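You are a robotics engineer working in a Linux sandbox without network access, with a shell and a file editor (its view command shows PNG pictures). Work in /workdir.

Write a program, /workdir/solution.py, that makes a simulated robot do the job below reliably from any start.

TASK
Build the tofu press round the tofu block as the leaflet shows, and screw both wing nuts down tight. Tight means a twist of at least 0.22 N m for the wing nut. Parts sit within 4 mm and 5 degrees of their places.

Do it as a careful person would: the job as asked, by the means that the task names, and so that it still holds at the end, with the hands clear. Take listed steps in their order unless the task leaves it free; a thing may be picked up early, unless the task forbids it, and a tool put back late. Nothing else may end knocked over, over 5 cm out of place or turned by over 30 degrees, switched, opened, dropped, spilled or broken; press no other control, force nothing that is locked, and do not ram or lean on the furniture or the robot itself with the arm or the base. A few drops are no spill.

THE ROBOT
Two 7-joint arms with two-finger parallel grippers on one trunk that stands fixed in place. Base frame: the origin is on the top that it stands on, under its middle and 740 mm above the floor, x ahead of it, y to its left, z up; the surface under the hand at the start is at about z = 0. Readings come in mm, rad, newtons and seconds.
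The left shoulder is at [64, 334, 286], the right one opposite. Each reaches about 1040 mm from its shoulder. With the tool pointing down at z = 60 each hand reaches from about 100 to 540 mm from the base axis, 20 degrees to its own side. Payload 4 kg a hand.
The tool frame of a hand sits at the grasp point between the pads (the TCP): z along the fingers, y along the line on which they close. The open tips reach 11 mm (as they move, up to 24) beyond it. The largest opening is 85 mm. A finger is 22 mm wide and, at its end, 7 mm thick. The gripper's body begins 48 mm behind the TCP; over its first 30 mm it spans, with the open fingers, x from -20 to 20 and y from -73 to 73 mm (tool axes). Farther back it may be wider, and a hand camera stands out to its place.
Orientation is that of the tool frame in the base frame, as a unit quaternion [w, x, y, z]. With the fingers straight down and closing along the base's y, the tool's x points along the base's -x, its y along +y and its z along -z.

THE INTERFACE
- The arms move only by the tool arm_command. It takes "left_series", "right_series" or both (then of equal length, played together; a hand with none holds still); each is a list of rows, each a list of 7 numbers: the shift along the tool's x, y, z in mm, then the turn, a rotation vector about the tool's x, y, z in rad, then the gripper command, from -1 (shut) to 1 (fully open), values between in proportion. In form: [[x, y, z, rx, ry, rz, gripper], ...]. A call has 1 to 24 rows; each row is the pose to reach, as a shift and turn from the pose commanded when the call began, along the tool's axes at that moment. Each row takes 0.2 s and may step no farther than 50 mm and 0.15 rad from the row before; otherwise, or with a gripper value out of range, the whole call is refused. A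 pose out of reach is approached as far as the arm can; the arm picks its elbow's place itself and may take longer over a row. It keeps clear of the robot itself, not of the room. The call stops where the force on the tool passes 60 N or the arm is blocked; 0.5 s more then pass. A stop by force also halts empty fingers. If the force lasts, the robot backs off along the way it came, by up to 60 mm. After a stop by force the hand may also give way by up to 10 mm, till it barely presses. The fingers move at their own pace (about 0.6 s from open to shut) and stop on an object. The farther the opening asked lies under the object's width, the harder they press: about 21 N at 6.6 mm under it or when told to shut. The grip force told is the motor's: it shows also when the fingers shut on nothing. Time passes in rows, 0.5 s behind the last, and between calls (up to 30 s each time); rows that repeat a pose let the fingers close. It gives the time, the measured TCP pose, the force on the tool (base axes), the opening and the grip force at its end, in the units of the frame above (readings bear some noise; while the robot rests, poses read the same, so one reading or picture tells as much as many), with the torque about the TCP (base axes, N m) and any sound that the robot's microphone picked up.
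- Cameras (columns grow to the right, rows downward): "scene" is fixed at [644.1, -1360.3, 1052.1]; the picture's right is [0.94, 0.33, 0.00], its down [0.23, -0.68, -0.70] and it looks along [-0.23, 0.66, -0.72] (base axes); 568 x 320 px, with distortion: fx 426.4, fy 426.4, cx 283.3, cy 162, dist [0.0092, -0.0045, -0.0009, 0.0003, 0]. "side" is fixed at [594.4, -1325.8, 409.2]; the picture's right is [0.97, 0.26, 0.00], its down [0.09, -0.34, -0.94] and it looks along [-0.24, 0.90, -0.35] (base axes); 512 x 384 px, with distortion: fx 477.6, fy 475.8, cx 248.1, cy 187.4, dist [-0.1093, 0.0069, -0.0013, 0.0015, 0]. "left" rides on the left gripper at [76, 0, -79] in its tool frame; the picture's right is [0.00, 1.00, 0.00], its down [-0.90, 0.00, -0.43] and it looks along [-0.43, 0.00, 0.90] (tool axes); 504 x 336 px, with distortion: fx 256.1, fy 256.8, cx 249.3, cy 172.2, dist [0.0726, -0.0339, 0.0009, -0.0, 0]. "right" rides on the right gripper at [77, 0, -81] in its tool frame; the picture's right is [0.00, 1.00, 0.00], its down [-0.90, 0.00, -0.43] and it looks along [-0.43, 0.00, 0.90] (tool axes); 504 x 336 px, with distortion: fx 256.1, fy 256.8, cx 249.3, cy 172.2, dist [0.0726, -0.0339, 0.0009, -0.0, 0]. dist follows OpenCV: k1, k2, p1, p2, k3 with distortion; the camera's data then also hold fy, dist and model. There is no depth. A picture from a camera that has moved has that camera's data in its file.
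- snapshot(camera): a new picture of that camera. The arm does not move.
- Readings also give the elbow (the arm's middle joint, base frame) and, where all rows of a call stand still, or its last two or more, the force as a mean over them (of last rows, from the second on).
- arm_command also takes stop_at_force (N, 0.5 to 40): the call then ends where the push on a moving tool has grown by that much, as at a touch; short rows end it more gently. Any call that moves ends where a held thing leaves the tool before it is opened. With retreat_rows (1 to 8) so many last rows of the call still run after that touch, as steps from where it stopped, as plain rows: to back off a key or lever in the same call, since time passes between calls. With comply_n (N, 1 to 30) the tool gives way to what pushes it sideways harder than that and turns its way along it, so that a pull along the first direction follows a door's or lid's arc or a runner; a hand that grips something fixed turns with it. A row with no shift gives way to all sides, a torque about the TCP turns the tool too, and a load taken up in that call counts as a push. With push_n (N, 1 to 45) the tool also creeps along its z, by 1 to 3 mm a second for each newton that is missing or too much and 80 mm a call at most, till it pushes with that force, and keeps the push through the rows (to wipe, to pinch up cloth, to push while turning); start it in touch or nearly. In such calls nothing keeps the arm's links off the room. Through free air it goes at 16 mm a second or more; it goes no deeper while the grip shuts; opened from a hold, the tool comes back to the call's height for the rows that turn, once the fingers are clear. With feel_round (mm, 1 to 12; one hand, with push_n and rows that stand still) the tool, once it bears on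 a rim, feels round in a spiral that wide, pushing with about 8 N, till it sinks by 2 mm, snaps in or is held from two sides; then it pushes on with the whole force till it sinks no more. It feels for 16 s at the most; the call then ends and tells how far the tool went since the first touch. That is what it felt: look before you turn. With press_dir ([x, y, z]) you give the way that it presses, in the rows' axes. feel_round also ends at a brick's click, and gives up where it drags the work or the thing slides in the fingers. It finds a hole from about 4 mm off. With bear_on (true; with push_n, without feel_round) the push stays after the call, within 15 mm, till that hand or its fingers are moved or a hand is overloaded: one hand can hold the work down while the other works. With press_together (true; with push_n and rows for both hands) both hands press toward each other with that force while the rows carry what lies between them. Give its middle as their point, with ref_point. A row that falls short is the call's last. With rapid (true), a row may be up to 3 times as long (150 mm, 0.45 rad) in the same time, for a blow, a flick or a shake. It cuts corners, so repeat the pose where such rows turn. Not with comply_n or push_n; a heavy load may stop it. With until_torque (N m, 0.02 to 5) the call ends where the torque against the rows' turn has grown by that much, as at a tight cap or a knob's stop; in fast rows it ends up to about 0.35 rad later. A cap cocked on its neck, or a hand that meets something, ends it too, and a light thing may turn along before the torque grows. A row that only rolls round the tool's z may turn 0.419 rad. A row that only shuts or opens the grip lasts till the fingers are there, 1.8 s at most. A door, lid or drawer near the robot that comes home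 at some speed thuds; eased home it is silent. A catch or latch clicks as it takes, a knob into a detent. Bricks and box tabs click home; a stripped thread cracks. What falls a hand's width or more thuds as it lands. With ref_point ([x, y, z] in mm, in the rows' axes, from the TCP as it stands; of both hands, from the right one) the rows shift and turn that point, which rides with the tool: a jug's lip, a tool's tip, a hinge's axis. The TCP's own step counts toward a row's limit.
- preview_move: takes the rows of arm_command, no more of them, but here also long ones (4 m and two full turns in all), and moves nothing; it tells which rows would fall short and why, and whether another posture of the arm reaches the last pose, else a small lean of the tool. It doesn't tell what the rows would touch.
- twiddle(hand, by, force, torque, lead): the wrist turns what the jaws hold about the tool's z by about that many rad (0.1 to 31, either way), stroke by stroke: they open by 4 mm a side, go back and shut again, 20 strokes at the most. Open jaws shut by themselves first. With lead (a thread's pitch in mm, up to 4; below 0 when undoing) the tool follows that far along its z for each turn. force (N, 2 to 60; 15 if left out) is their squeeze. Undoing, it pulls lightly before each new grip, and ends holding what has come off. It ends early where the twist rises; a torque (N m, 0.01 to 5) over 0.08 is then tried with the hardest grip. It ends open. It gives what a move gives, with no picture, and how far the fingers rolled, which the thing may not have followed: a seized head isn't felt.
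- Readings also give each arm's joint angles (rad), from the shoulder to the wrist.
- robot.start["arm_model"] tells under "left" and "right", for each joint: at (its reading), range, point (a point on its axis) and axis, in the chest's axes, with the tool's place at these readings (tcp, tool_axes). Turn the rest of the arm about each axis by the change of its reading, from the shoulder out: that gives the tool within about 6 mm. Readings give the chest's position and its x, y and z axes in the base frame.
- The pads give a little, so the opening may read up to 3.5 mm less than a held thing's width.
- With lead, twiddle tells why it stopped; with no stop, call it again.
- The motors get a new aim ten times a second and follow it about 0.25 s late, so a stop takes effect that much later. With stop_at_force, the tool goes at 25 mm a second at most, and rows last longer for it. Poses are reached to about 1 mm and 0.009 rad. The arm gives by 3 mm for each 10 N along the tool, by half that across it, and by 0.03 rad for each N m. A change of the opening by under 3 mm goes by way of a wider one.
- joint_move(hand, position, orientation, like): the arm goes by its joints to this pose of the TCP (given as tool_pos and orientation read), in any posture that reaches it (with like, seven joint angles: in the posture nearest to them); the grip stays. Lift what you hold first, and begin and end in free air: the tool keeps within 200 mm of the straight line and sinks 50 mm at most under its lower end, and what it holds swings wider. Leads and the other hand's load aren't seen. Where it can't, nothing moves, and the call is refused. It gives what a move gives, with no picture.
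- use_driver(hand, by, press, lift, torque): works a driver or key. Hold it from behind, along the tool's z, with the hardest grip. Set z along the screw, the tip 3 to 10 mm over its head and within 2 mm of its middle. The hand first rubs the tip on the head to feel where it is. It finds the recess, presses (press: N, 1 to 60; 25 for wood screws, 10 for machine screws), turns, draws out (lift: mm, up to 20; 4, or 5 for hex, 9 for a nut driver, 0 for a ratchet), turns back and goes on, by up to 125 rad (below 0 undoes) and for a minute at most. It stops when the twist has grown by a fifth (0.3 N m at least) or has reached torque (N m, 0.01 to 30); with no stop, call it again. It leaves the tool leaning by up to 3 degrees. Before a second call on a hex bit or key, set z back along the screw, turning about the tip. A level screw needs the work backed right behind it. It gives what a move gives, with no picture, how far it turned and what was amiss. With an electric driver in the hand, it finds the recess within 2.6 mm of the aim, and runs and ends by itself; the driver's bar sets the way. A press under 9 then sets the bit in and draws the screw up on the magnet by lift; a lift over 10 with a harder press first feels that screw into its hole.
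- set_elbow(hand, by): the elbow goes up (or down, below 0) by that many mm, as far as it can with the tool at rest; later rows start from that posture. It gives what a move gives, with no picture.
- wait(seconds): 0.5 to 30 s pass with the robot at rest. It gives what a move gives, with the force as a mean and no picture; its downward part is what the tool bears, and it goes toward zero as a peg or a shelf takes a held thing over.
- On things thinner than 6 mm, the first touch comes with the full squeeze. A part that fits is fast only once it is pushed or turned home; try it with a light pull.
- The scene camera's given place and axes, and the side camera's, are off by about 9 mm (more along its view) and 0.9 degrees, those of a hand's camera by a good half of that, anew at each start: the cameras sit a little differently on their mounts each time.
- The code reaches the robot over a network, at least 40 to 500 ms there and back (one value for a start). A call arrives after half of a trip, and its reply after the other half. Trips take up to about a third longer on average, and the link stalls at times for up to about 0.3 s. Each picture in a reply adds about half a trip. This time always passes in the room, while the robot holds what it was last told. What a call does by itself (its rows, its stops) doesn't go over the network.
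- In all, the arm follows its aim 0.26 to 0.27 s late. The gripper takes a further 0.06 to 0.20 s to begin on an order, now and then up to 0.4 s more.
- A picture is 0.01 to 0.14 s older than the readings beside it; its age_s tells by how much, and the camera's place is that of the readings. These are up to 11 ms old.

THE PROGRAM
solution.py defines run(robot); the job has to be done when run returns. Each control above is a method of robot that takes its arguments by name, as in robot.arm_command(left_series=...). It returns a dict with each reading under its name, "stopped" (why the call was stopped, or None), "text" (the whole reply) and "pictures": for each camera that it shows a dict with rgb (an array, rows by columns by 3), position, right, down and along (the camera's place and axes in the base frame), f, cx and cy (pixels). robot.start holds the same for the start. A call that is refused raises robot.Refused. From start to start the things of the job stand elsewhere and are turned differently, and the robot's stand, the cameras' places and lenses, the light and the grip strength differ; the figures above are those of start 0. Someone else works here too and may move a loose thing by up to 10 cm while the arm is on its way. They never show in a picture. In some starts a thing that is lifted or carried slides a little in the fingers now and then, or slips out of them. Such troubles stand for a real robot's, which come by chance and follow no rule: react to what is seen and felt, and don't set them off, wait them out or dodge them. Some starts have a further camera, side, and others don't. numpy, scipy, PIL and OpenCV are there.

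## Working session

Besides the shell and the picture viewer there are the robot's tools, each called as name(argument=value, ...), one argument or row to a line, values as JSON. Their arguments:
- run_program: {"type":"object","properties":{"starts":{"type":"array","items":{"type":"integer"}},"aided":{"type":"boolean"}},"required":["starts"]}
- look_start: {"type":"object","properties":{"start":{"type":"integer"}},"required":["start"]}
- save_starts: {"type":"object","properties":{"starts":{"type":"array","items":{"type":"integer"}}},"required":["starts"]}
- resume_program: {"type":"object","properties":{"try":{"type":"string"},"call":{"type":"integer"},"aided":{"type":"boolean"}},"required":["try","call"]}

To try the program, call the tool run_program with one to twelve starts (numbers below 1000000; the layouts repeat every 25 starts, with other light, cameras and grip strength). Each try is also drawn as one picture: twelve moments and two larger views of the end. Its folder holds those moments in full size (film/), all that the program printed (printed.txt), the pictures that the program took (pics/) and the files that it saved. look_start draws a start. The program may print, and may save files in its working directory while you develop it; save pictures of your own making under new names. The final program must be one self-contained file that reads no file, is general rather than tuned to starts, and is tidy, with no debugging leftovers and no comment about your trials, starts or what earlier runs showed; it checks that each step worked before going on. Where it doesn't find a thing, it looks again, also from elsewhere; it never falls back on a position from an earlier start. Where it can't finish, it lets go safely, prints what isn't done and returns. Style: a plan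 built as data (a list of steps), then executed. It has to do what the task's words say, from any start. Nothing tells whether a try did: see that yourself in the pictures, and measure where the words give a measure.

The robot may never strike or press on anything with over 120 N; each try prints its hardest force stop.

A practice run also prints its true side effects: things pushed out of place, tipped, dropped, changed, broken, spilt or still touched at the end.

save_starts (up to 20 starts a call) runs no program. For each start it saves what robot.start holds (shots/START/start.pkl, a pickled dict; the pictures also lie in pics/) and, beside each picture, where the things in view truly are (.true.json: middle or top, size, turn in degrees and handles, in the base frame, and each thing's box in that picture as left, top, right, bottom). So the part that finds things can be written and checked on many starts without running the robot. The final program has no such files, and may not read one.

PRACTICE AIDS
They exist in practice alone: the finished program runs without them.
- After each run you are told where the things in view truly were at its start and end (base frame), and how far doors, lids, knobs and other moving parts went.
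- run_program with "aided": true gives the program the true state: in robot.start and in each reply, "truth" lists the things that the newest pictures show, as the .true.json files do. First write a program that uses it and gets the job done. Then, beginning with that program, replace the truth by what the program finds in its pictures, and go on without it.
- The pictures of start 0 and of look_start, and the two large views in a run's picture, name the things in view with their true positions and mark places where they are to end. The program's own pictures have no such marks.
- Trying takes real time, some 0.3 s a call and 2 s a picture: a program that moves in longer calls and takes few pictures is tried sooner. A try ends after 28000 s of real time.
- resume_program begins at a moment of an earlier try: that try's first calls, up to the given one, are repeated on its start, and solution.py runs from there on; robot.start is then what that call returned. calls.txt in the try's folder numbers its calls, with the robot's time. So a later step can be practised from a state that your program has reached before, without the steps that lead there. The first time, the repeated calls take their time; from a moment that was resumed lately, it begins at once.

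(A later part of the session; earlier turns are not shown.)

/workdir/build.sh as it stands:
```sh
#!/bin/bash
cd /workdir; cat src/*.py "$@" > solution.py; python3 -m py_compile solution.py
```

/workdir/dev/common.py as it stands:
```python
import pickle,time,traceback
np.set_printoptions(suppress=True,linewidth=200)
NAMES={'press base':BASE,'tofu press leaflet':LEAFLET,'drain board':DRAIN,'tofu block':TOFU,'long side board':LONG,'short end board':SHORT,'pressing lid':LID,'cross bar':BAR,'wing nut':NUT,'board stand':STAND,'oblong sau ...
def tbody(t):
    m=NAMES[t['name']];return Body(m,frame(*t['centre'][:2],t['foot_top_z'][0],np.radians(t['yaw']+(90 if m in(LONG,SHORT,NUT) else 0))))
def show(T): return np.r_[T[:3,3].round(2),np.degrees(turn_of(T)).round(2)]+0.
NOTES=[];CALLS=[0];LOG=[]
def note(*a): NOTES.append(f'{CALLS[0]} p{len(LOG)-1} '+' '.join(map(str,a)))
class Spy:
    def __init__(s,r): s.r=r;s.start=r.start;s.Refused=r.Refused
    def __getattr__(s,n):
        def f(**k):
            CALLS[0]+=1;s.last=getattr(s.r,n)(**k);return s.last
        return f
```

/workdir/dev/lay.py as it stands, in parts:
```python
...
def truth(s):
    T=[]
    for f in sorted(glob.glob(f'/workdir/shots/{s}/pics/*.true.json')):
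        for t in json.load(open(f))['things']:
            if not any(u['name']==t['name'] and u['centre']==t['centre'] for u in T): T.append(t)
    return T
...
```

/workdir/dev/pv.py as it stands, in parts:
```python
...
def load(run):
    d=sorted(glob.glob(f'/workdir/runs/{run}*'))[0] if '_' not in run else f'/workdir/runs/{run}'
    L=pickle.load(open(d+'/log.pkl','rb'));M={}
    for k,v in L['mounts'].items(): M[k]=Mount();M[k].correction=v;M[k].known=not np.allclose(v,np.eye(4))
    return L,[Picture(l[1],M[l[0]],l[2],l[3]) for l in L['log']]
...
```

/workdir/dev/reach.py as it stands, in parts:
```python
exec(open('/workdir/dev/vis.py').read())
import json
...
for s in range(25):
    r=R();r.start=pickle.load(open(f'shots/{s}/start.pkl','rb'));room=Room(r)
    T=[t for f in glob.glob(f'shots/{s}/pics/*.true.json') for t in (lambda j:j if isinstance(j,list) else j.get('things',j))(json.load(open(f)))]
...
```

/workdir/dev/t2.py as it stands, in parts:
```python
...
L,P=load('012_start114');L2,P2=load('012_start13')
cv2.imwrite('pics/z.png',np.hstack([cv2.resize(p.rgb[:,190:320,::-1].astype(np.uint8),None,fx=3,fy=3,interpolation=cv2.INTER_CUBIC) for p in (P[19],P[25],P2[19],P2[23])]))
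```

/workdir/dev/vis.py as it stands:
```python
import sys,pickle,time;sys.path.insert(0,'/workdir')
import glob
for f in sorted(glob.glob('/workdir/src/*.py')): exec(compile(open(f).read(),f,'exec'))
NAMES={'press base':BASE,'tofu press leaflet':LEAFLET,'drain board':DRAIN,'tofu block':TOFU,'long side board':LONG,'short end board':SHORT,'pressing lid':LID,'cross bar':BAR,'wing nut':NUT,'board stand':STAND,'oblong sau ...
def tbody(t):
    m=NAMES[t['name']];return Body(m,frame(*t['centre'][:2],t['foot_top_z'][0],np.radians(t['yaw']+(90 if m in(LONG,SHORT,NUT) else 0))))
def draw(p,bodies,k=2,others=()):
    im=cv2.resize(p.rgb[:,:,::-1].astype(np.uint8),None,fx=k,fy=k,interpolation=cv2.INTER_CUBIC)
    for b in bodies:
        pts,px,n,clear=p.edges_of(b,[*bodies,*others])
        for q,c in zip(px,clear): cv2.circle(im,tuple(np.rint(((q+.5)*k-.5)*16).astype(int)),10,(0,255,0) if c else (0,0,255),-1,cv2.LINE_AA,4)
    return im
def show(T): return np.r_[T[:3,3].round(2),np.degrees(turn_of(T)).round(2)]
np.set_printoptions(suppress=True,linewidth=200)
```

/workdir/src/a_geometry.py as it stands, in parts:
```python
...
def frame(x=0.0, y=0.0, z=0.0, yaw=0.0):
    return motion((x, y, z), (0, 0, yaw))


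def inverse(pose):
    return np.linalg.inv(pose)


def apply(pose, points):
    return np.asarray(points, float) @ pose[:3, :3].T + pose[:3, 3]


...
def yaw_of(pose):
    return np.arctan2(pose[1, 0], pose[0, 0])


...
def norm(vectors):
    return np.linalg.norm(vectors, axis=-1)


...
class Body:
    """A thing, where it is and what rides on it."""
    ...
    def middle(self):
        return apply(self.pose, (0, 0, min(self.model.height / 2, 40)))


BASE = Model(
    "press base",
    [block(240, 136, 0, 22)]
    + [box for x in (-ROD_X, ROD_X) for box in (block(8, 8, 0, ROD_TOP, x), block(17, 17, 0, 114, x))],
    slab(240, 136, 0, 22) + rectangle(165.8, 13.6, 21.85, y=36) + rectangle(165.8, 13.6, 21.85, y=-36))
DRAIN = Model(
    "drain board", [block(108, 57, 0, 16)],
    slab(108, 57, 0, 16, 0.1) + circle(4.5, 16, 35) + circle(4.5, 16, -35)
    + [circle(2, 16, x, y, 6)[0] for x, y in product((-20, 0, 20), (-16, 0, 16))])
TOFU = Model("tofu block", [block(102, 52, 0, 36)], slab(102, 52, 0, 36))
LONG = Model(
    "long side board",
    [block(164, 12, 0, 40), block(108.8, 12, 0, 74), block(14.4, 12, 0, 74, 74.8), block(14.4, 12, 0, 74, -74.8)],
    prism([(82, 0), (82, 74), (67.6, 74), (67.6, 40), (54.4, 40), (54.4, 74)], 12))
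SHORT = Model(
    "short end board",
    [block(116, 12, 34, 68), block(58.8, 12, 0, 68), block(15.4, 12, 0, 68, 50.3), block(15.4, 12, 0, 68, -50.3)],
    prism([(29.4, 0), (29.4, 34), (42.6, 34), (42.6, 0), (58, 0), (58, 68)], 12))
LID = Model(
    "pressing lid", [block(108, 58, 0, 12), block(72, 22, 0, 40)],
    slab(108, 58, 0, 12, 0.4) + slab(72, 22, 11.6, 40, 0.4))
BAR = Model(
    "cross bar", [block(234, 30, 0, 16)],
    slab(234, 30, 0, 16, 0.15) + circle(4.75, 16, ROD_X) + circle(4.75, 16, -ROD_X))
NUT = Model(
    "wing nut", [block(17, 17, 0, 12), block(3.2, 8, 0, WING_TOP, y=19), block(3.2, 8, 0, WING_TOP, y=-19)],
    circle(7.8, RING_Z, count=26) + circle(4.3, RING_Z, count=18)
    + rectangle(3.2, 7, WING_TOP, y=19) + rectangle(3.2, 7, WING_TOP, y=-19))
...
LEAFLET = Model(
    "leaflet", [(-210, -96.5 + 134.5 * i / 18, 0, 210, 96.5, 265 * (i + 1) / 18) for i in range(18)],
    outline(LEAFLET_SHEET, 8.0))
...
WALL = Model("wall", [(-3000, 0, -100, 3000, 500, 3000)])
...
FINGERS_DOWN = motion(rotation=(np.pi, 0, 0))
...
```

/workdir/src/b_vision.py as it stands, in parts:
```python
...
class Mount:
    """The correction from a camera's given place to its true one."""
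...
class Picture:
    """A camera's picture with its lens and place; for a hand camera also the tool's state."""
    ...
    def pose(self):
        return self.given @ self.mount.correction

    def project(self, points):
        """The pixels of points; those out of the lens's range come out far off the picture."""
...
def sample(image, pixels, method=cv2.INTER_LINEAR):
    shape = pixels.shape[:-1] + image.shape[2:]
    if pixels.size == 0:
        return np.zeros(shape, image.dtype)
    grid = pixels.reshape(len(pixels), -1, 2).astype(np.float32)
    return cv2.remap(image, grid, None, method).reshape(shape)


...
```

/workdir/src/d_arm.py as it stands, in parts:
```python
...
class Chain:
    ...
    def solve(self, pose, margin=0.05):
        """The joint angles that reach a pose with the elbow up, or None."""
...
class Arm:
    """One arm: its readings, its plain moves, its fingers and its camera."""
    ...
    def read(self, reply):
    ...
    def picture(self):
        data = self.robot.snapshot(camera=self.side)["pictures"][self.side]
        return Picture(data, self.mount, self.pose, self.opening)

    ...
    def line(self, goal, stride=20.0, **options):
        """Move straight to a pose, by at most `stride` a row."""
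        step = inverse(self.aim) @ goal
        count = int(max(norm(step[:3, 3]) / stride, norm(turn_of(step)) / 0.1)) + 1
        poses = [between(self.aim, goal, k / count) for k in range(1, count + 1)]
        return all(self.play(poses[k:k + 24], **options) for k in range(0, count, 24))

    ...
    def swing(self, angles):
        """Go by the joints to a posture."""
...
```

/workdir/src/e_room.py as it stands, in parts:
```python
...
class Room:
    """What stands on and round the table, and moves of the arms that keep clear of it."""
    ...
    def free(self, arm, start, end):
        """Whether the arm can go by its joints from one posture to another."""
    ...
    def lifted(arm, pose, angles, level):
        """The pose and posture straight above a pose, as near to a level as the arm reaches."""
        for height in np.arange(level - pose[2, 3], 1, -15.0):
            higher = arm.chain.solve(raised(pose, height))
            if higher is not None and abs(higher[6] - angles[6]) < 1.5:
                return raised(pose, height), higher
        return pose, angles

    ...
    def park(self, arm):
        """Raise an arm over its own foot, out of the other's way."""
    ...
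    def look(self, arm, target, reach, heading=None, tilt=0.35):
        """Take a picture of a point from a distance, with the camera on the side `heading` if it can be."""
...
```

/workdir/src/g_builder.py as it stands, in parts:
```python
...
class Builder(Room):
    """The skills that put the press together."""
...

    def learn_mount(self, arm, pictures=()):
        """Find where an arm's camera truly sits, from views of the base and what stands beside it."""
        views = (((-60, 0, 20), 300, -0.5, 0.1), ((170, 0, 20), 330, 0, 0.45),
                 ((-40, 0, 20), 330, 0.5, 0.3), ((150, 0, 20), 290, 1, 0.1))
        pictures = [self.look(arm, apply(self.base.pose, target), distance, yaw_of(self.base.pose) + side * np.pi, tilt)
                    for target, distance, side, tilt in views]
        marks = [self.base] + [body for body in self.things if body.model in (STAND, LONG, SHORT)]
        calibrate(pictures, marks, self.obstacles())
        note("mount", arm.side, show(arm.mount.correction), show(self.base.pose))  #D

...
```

```bash
cd /workdir; cat runs/019_start13/notes.txt | cut -c1-150 | grep -v ' shut .* 2[123]\.[0-9] 2'; cat runs/019_start13/printed.txt
```

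```text
3 p-1 touch [ 0.68  0.15 28.8 ] [0.4 0.  0.2] [ 0.08 -0.04  0.02] 46.1 -0.641 stopped in row 16 (right hand): the force on the tool changed by as much
4 p0    T [([370.0, -99.0, 148.0], 137.0, 90.0, 0), ([370.0, 0.0, 71.0], 0.0, -90.0, 0)]
7 p1    T [([370.0, -99.0, 148.0], 137.0, 90.0, 0), ([370.0, 0.0, 71.0], 0.0, -90.0, 0)]
7 p1 [0.64332163 0.24987432 0.         2.10244886 0.01351223 0.60957808 2.39990056]
11 p1 shut [ 2.89  2.64 30.5 ] [-0.5 -0.8  0.5] [ 0.01 -0.03  0.01] 22.6 0.918 None
12 p1 stroke 0 [ 3.88  2.24 30.4 ] [-1.6  2.5  0.2] [0.04 0.01 0.03] 22.9 -1.012 None
13 p2    T [([370.0, -99.0, 148.0], 137.0, -3.0, 0), ([370.0, 0.0, 71.0], 0.0, -90.0, 0)]
16 p2 shut [ 4.39  2.64 29.9 ] [-0.4 -0.6  0. ] [0.06 0.   0.02] 21.7 1.417 None
17 p2 stroke 1 [ 3.38  2.04 30.2 ] [-1.  -1.3  1.2] [0.01 0.02 0.02] 22.4 -0.497 None
18 p3    T [([370.0, -99.0, 147.0], 137.0, 176.0, 0), ([370.0, 0.0, 71.0], 0.0, -90.0, 0)]
21 p3 shut [ 4.09  2.64 30.  ] [-0.3 -0.2 -0.2] [ 0.   -0.01  0.02] 22.1 1.435 None
22 p3 stroke 2 [ 4.28  2.24 30.4 ] [-1.1 -1.3  0. ] [-0.06  0.03  0.03] 22.1 -0.471 None
23 p4    T [([370.0, -99.0, 146.0], 136.0, -4.0, 0), ([370.0, 0.0, 71.0], 0.0, -90.0, 0)]
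26 p4 shut [ 2.48  2.25 29.7 ] [ 0.  -0.5 -0.5] [0.01 0.01 0.03] 22.1 1.447 None
27 p4 stroke 3 [ 3.78  0.94 29.7 ] [-1.7 -1.8  0.8] [-0.06  0.02  0.03] 22.0 -0.438 None
30 p4 shut [ 3.48  1.54 27.6 ] [0.  0.  0.2] [-0.02  0.03  0.01] 22.2 1.466 None
31 p4 stroke 4 [ 2.58  2.15 29.  ] [ 0.2  0.4 -0.9] [ 0.    0.   -0.01] 22.2 -0.407 None
34 p4 shut [ 2.68  2.25 28.3 ] [0.4 0.3 0. ] [ 0.    0.01 -0.02] 22.6 1.503 None
35 p4 stroke 5 [ 4.28  1.74 28.1 ] [-0.4 -1.8  0.8] [-0.08  0.01 -0.01] 22.6 -0.4 None
38 p4 shut [ 4.19  2.64 27.2 ] [-0.5  0.  -0.4] [ 0.    0.   -0.01] 22.5 1.513 None
39 p4 stroke 6 [ 3.38  1.84 28.  ] [-0.5 -1.9  0.3] [-0.05  0.03  0.01] 22.8 -0.361 None
42 p4 shut [ 2.69  2.55 26.3 ] [-0.9  0.8  0.2] [0.02 0.05 0.01] 22.5 1.543 None
43 p4 stroke 7 [ 3.08  2.14 28.  ] [0.  2.7 0.9] [ 0.01 -0.01 -0.01] 22.7 -0.33 None
46 p4 shut [ 4.59  3.04 25.4 ] [0.6 0.  0.6] [ 0.   -0.01  0.  ] 22.0 1.559 None
47 p4 stroke 8 [ 4.38  2.14 26.4 ] [-1.   1.1  0.9] [0.01 0.01 0.02] 22.0 -0.311 None
50 p4 shut [ 2.68  1.95 26.3 ] [-0.5 -0.1 -0.4] [-0.03 -0.01 -0.01] 22.0 1.578 None
51 p4 stroke 9 [ 3.58  1.84 25.1 ] [-0.9 -1.2  2.4] [-0.06  0.07  0.01] 22.3 -0.288 None
54 p4 shut [ 3.58  2.24 24.  ] [-0.5 -0.1 -0.4] [-0.03 -0.01 -0.03] 22.0 1.599 None
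56 p4 stroke 10 [ 2.48  2.05 24.4 ] [-0.9  0.8 -0.6] [0.01 0.01 0.02] 22.4 -1.443 None
57 p5    T [([369.0, -99.0, 141.0], 131.0, -3.0, 0), ([370.0, 0.0, 71.0], 0.0, -90.0, 0)]
60 p5 shut [ 3.58  1.84 24.2 ] [ 0.5 -0.2  0.7] [0.01 0.02 0.01] 22.5 1.319 None
62 p5 stroke 11 [ 2.79  2.45 23.6 ] [ 0.   2.2 -0.9] [ 0.02 -0.01  0.03] 22.2 -1.686 None
63 p6    T [([369.0, -99.0, 141.0], 130.0, 175.0, 0), ([370.0, 0.0, 71.0], 0.0, -90.0, 0)]
66 p6 shut [ 2.69  3.05 24.2 ] [-0.1  0.2 -0.6] [ 0.   -0.05  0.  ] 22.3 1.241 None
68 p6 stroke 12 [ 3.09  2.84 23.7 ] [0.  0.8 0.2] [0.   0.   0.07] 21.7 -0.649 stopped in row 6 (right hand): the torque grew by the amount asked; the
69 p7    T [([369.0, -99.0, 140.0], 130.0, 82.0, 0), ([370.0, 0.0, 71.0], 0.0, -90.0, 0)]
70 p7 step [ 3.09  2.84 23.6 ] [-0.5  0.6  0.3] [-0.01  0.04  0.1 ] 22.2 -0.667 None
71 p7 step [ 3.09  2.84 23.5 ] [ 0.4 -0.1 -0.1] [-0.02  0.08  0.16] 23.1 -0.681 None
72 p7 step [ 3.09  2.74 23.5 ] [ 0.5 -1.4  0.1] [0.   0.02 0.15] 23.1 -0.7 None
73 p8    T [([369.0, -99.0, 140.0], 130.0, 80.0, 0), ([370.0, 0.0, 71.0], 0.0, -90.0, 0)]
74 p8 step [ 3.19  2.74 23.6 ] [ 2.4  0.3 -0.1] [-0.02  0.    0.12] 23.1 -0.712 None
75 p8 step [ 3.09  2.64 23.6 ] [1.1 0.2 0. ] [-0.01  0.    0.17] 22.9 -0.723 None
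76 p8 step [ 3.09  2.64 23.7 ] [ 0.3 -0.6  0.2] [-0.01  0.03  0.17] 22.9 -0.738 None
77 p9    T [([369.0, -99.0, 140.0], 130.0, 77.0, 0), ([370.0, 0.0, 71.0], 0.0, -90.0, 0)]
78 p9 step [ 3.09  2.64 23.7 ] [ 0.  -0.5  0.9] [0.01 0.03 0.16] 22.9 -0.754 None
79 p9 step [ 3.09  2.64 23.7 ] [-0.1 -0.2  0.8] [0.02 0.05 0.15] 22.9 -0.764 None
80 p9 step [ 3.09  2.54 23.7 ] [0.3 0.7 0.9] [-0.01  0.1   0.23] 22.9 -0.78 None
81 p10    T [([369.0, -99.0, 140.0], 130.0, 75.0, 0), ([370.0, 0.0, 71.0], 0.0, -90.0, 0)]
82 p10 step [ 3.19  2.84 23.7 ] [ 0.   2.9 -0.3] [0.01 0.05 0.23] 23.7 -0.794 None
83 p10 step [ 3.19  2.84 23.7 ] [-1.7  2.5  0.3] [0.03 0.1  0.28] 23.7 -0.806 None
84 p10 step [ 3.19  2.84 23.7 ] [-1.9  1.3  3. ] [0.01 0.09 0.28] 23.7 -0.819 None
85 p11    T [([369.0, -99.0, 140.0], 130.0, 72.0, 0), ([370.0, 0.0, 71.0], 0.0, -90.0, 0)]
86 p11 step [ 3.19  2.84 23.7 ] [-1.6  2.   2.9] [0.02 0.06 0.28] 23.8 -0.834 None
87 p11 step [ 3.19  2.84 23.7 ] [-3.3  0.   0.4] [-0.03  0.17  0.3 ] 23.8 -0.853 None
88 p11 step [ 3.09  2.94 23.6 ] [-3.   0.5  0.1] [-0.04  0.13  0.33] 23.8 -0.862 None
89 p12    T [([369.0, -99.0, 140.0], 130.0, 70.0, 0), ([370.0, 0.0, 71.0], 0.0, -90.0, 0)]
90 p12 step [ 3.29  2.84 23.6 ] [ 0.6 -1.1  0.4] [0.01 0.08 0.31] 23.8 -0.887 None
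91 p12 step [ 3.19  2.94 23.6 ] [-2.4  0.3  0.5] [-0.05  0.19  0.38] 23.8 -0.894 None
92 p12 step [ 3.19  2.94 23.6 ] [-2.9  0.2 -0.3] [0.03 0.15 0.42] 24.4 -0.908 None
93 p13    T [([369.0, -99.0, 140.0], 130.0, 67.0, 0), ([370.0, 0.0, 71.0], 0.0, -90.0, 0)]
94 p13 step [ 3.19  2.84 23.6 ] [-2.6  0.1  0.5] [0.01 0.16 0.42] 24.4 -0.922 None
95 p13 step [ 3.09  2.84 23.6 ] [-3.5 -2.5  2.1] [-0.04  0.2   0.42] 24.4 -0.935 None
96 p13 step [ 3.09  2.74 23.6 ] [-2.3 -1.3 -0.4] [0.04 0.16 0.43] 24.8 -0.967 None
97 p14    T [([369.0, -99.0, 140.0], 130.0, 64.0, 0), ([370.0, 0.0, 71.0], 0.0, -90.0, 0)]
98 p14 step [ 3.09  2.74 23.6 ] [-3.3  0.5 -0.1] [-0.05  0.17  0.43] 24.8 -0.983 None
99 p14 step [ 3.09  2.74 23.6 ] [ 0.3 -0.4  0.7] [-0.07  0.16  0.49] 24.8 -0.998 None
100 p14 step [ 3.19  2.64 23.6 ] [-3.  -2.2  2.5] [-0.07  0.21  0.5 ] 25.3 -1.018 None
101 p15    T [([369.0, -99.0, 140.0], 130.0, 61.0, 0), ([370.0, 0.0, 71.0], 0.0, -90.0, 0)]
102 p15 step [ 3.19  2.64 23.5 ] [0.4 1.7 3.5] [0.04 0.13 0.54] 25.3 -1.028 None
103 p15 step [ 3.19  2.74 23.5 ] [0.5 2.2 1.8] [0.   0.16 0.54] 25.3 -1.042 None
104 p15 step [ 3.29  2.74 23.5 ] [ 1.3  2.9 -0.8] [0.14 0.12 0.56] 25.3 -1.054 None
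105 p16    T [([369.0, -99.0, 140.0], 130.0, 58.0, 0), ([370.0, 0.0, 71.0], 0.0, -90.0, 0)]
106 p16 step [ 3.19  2.74 23.5 ] [-1.9  2.2  0.1] [0.05 0.2  0.62] 25.3 -1.065 None
107 p16 step [ 3.29  2.74 23.4 ] [-2.1  1.1  0.1] [0.13 0.18 0.65] 25.3 -1.086 None
108 p16 step [ 3.29  2.74 23.4 ] [-2.7  0.5  1.7] [-0.08  0.3   0.66] 25.7 -1.096 None
109 p17    T [([369.0, -99.0, 140.0], 130.0, 56.0, 0), ([370.0, 0.0, 71.0], 0.0, -90.0, 0)]
110 p17 step [ 3.19  2.64 23.4 ] [-4.6 -0.8  2.5] [0.14 0.17 0.71] 25.7 -1.11 None
111 p17 step [ 3.79  2.64 23.1 ] [-1.7  0.2 -0.1] [0.02 0.16 0.69] 25.7 -1.129 None
112 p17 step [ 3.69  2.54 23.1 ] [-2.7 -2.2  0.1] [0.01 0.19 0.75] 26.0 -1.143 None
113 p18    T [([369.0, -99.0, 140.0], 130.0, 53.0, 0), ([370.0, 0.0, 71.0], 0.0, -90.0, 0)]
114 p18 step [ 3.89  2.54 23.1 ] [-2.  -2.2  0.2] [0.23 0.   0.72] 26.0 -1.154 None
115 p18 step [ 4.29  2.54 23.1 ] [-3.   0.3 -0.5] [0.17 0.03 0.76] 26.0 -1.171 None
116 p18 step [ 4.59  2.64 23.4 ] [-3.1 -0.7 -0.1] [-0.16  0.32  0.78] 26.0 -1.189 None
117 p19    T [([368.0, -99.0, 140.0], 130.0, 50.0, 0), ([370.0, 0.0, 71.0], 0.0, -91.0, 0)]
118 p19 step [ 4.49  2.64 23.5 ] [-5.7 -1.1 -0.1] [0.06 0.2  0.87] 26.0 -1.199 None
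119 p19 open [ 4.49  2.54 23.5 ] [-0.1  0.5  0.4] [-0.02  0.01  0.03] 59.7 -1.194 None
120 p20    T [([368.0, -99.0, 140.0], 130.0, 49.0, 0), ([370.0, 0.0, 71.0], 0.0, -91.0, 0)]
```

```bash
cd /workdir
cat > dev/ext.py <<'EOF'
exec(open('/workdir/dev/vis.py').read())
sys.path.insert(0,'dev');from lay import truth
class R: pass
ims=[]
for s in range(25):
    r=R();r.start=pickle.load(open(f'shots/{s}/start.pkl','rb'));room=Room(r)
    B=[tbody(t) for t in truth(s) if t['name'] in NAMES];b=[x for x in B if x.model is BASE][0];I=inverse(b.pose)
    lf=[x for x in B if x.model is LEAFLET][0]
    print(s,round(np.degrees(yaw_of(b.pose))),*[apply(I,a.pose[:3,3]).round() for a in room.arms],'sh',*[apply(I,a.chain.shoulder)[:2].round() for a in room.arms],'leaf',show(I@lf.pose)[[0,1,5]].round(),list(r.start['pictures'])[3:])
    p=Picture(r.start['pictures']['scene'],Mount())
    X,Y=np.meshgrid(np.arange(-1000,1000,8.),np.arange(600,-700,-8.));px=p.project(apply(b.pose,np.dstack([X,Y,0*X])))
    im=sample(p.rgb,px)[:,:,::-1].astype(np.uint8).copy();cv2.putText(im,str(s),(5,20),0,.6,(0,255,255));ims.append(im)
cv2.imwrite('pics/z.png',np.vstack([np.hstack(ims[i:i+5]) for i in range(0,25,5)]))
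EOF
python3 dev/ext.py
```

```text
0 -45 [ 297. -180.  249.] [-12. 250. 292.] sh [-175. -261.] [-641.  206.] leaf [-122.  259.    0.] ['side']
1 -45 [ 293. -239.  268.] [-151.  109.  332.] sh [-174. -311.] [-641.  156.] leaf [105. 253.  -5.] ['side']
2 -90 [496.  90. 252.] [-26. 168. 298.] sh [ 230. -310.] [-430. -310.] leaf [-36. 210.  -2.] ['side']
3 -45 [ 337. -227.  343.] [ 56. 241. 326.] sh [ -74. -310.] [-541.  156.] leaf [ 57. 292.  -1.] ['side']
4 -90 [321. 104. 264.] [-162.  170.  329.] sh [ 230. -310.] [-430. -310.] leaf [-75. 214.  -1.] ['side']
5 -90 [314.  74. 299.] [-172.  145.  248.] sh [ 330. -310.] [-330. -310.] leaf [ 27. 262.   4.] ['side']
6 -90 [275. 139. 288.] [-163.   60.  345.] sh [ 330. -310.] [-330. -310.] leaf [106. 263.  -3.] ['side']
7 -45 [ 193. -304.  262.] [-158.   68.  257.] sh [-174. -361.] [-641.  106.] leaf [ 23. 240.  -7.] ['side']
8 -45 [ 411. -312.  323.] [ 69. 175. 305.] sh [ -74. -361.] [-541.  105.] leaf [-42. 267.   8.] ['side']
9 -45 [ 175. -173.  349.] [ -8. 195. 252.] sh [-174. -311.] [-641.  156.] leaf [ 45. 215.   0.] ['side']
10 -45 [ 298. -276.  256.] [-44. 242. 296.] sh [-174. -311.] [-641.  156.] leaf [ 81. 255.   1.] ['side']
11 -45 [ 129. -466.  319.] [-34. 230. 289.] sh [-174. -311.] [-641.  156.] leaf [134. 223.   7.] ['side']
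12 -45 [ 179. -104.  324.] [-75. 246. 336.] sh [-174. -211.] [-641.  256.] leaf [ 11. 275.   5.] ['side']
13 -90 [166.  59. 333.] [-210.  131.  267.] sh [ 330. -310.] [-330. -310.] leaf [ 67. 216.  -4.] ['side']
14 -45 [ 176. -208.  325.] [-181.   94.  350.] sh [-174. -361.] [-641.  106.] leaf [-101.  255.   11.] ['side']
15 -180 [215. 129. 327.] [ 244. -236.  281.] sh [590. 310.] [ 590. -350.] leaf [-32. 234.  -2.] ['side']
16 -45 [ 354. -158.  342.] [-76. 138. 273.] sh [ -74. -310.] [-541.  156.] leaf [106. 226.   5.] ['side']
17 -45 [ 296. -209.  283.] [-40. 237. 328.] sh [-174. -311.] [-641.  156.] leaf [-40. 274.  -1.] ['side']
18 -45 [ 196. -157.  310.] [-59. 258. 331.] sh [-174. -311.] [-641.  155.] leaf [ 25. 275.  -2.] ['side']
19 -90 [186.  50. 324.] [-122.   73.  328.] sh [ 330. -310.] [-330. -310.] leaf [-38. 219.  -1.] ['side']
20 -45 [ 172. -144.  353.] [-31. 275. 316.] sh [-174. -261.] [-641.  206.] leaf [ 25. 247.   6.] ['side']
21 -45 [ 387. -203.  293.] [ 72. 172. 283.] sh [ -74. -362.] [-541.  105.] leaf [ 81. 218.  -3.] ['side']
22 -45 [ 349. -234.  256.] [-121.   82.  343.] sh [-125. -361.] [-591.  106.] leaf [ 23. 285.   0.] ['side']
23 -90 [264. 105. 278.] [-86.  82. 282.] sh [ 330. -310.] [-330. -310.] leaf [ -8. 288.  -1.] ['side']
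24 -45 [ 292. -233.  342.] [-64.  74. 277.] sh [ -74. -361.] [-541.  105.] leaf [-55. 250.   3.] ['side']
```

View /workdir/pics/z.png

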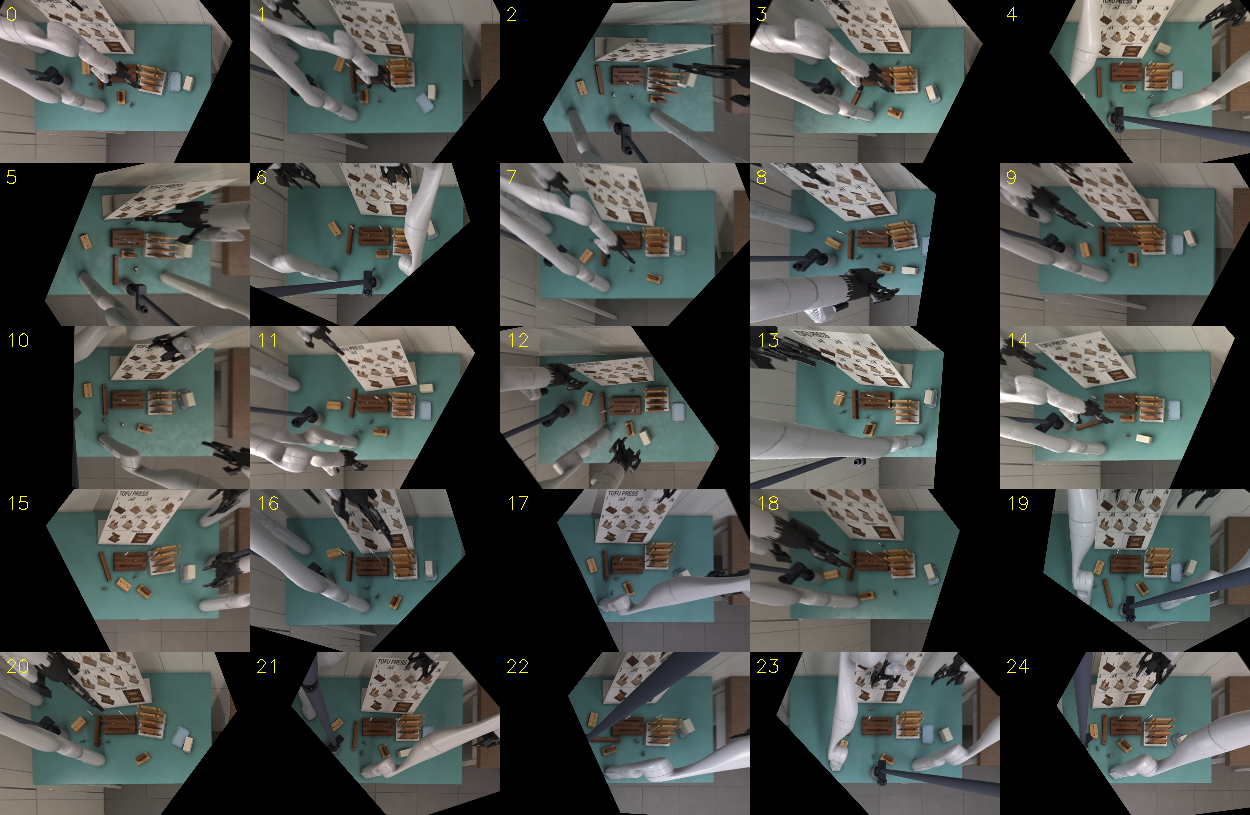

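```bash
cd /workdir && cat > dev/collect2.py <<'EOF'
def run(robot):
    robot=Spy(robot);room=Builder(robot);TT=[];extra={}
    def addtruth(tr):
        for t in tr:
            if t['name'] in NAMES and not any(u['name']==t['name'] and (u['centre']==t['centre'] or NAMES[t['name']] not in (LONG,SHORT,NUT)) for u in TT) and len(TT)<14: TT.append(t);room.things.append(tbody(t))
    def pic(self):
        r=self.robot.snapshot(camera=self.side);addtruth(r['truth']);d=r['pictures'][self.side]
        LOG.append((self.side,d,self.pose,self.opening,r['truth'],[(b.model.name,b.pose) for b in room.things]));return Picture(d,self.mount,self.pose,self.opening)
    Arm.picture=pic
    try:
        for arm in room.arms:
            top=room.lifted(arm,arm.pose,arm.angles,340)[0];arm.line(top);note('top',top[:3,3],arm.angles,arm.chain.solve(arm.pose))
            out=arm.pose[:2,3]-arm.chain.shoulder[:2];spot=arm.chain.shoulder[:2]+out*min(1,450/norm(out))
            q=arm.chain.solve(frame(*spot,410,np.arctan2(out[1],out[0])+1.5)@FINGERS_DOWN);q[6]=np.clip(arm.angles[6],-2.4,2.4)
            note(room.free(arm,arm.angles,q));room.swing(arm,q)
        arm=room.arms[0];room.park(room.arms[1])
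        for roll in np.linspace(2.4,-2.4,4)*np.sign(arm.angles[6]):
            arm.swing(np.append(arm.angles[:6],roll));arm.picture()
        extra['scene']=robot.snapshot(camera='scene')['pictures']['scene']
        base=room.base=[b for b in room.things if b.model is BASE][0]
        room.walls=[Body(WALL,base.pose@frame(y=400)),Body(WALL,base.pose@frame(-700,0,0,np.pi/2))]
        for tg,d,h,t in [((370,-70,0),470,None,.4),((60,-110,0),470,None,.4),((-220,-70,0),470,None,.4)]:
            room.look(arm,apply(base.pose,tg),d,h,t)
        room.learn_mount(arm)
        for b in room.things:
            if b.model in (NUT,BAR,LID,DRAIN,TOFU):
                try: room.look(arm,b.middle(),230)
                except Trouble as e: note(e)
    except Exception: note(traceback.format_exc())
    finally:
        pickle.dump(dict(log=LOG,truth=TT,start=robot.start,mounts={a.side:a.mount.correction for a in room.arms},**extra),open('log.pkl','wb'));open('notes.txt','w').write('\n'.join(NOTES)+'\n')
EOF
./build.sh dev/common.py dev/collect2.py
```

```text
(no output)
```

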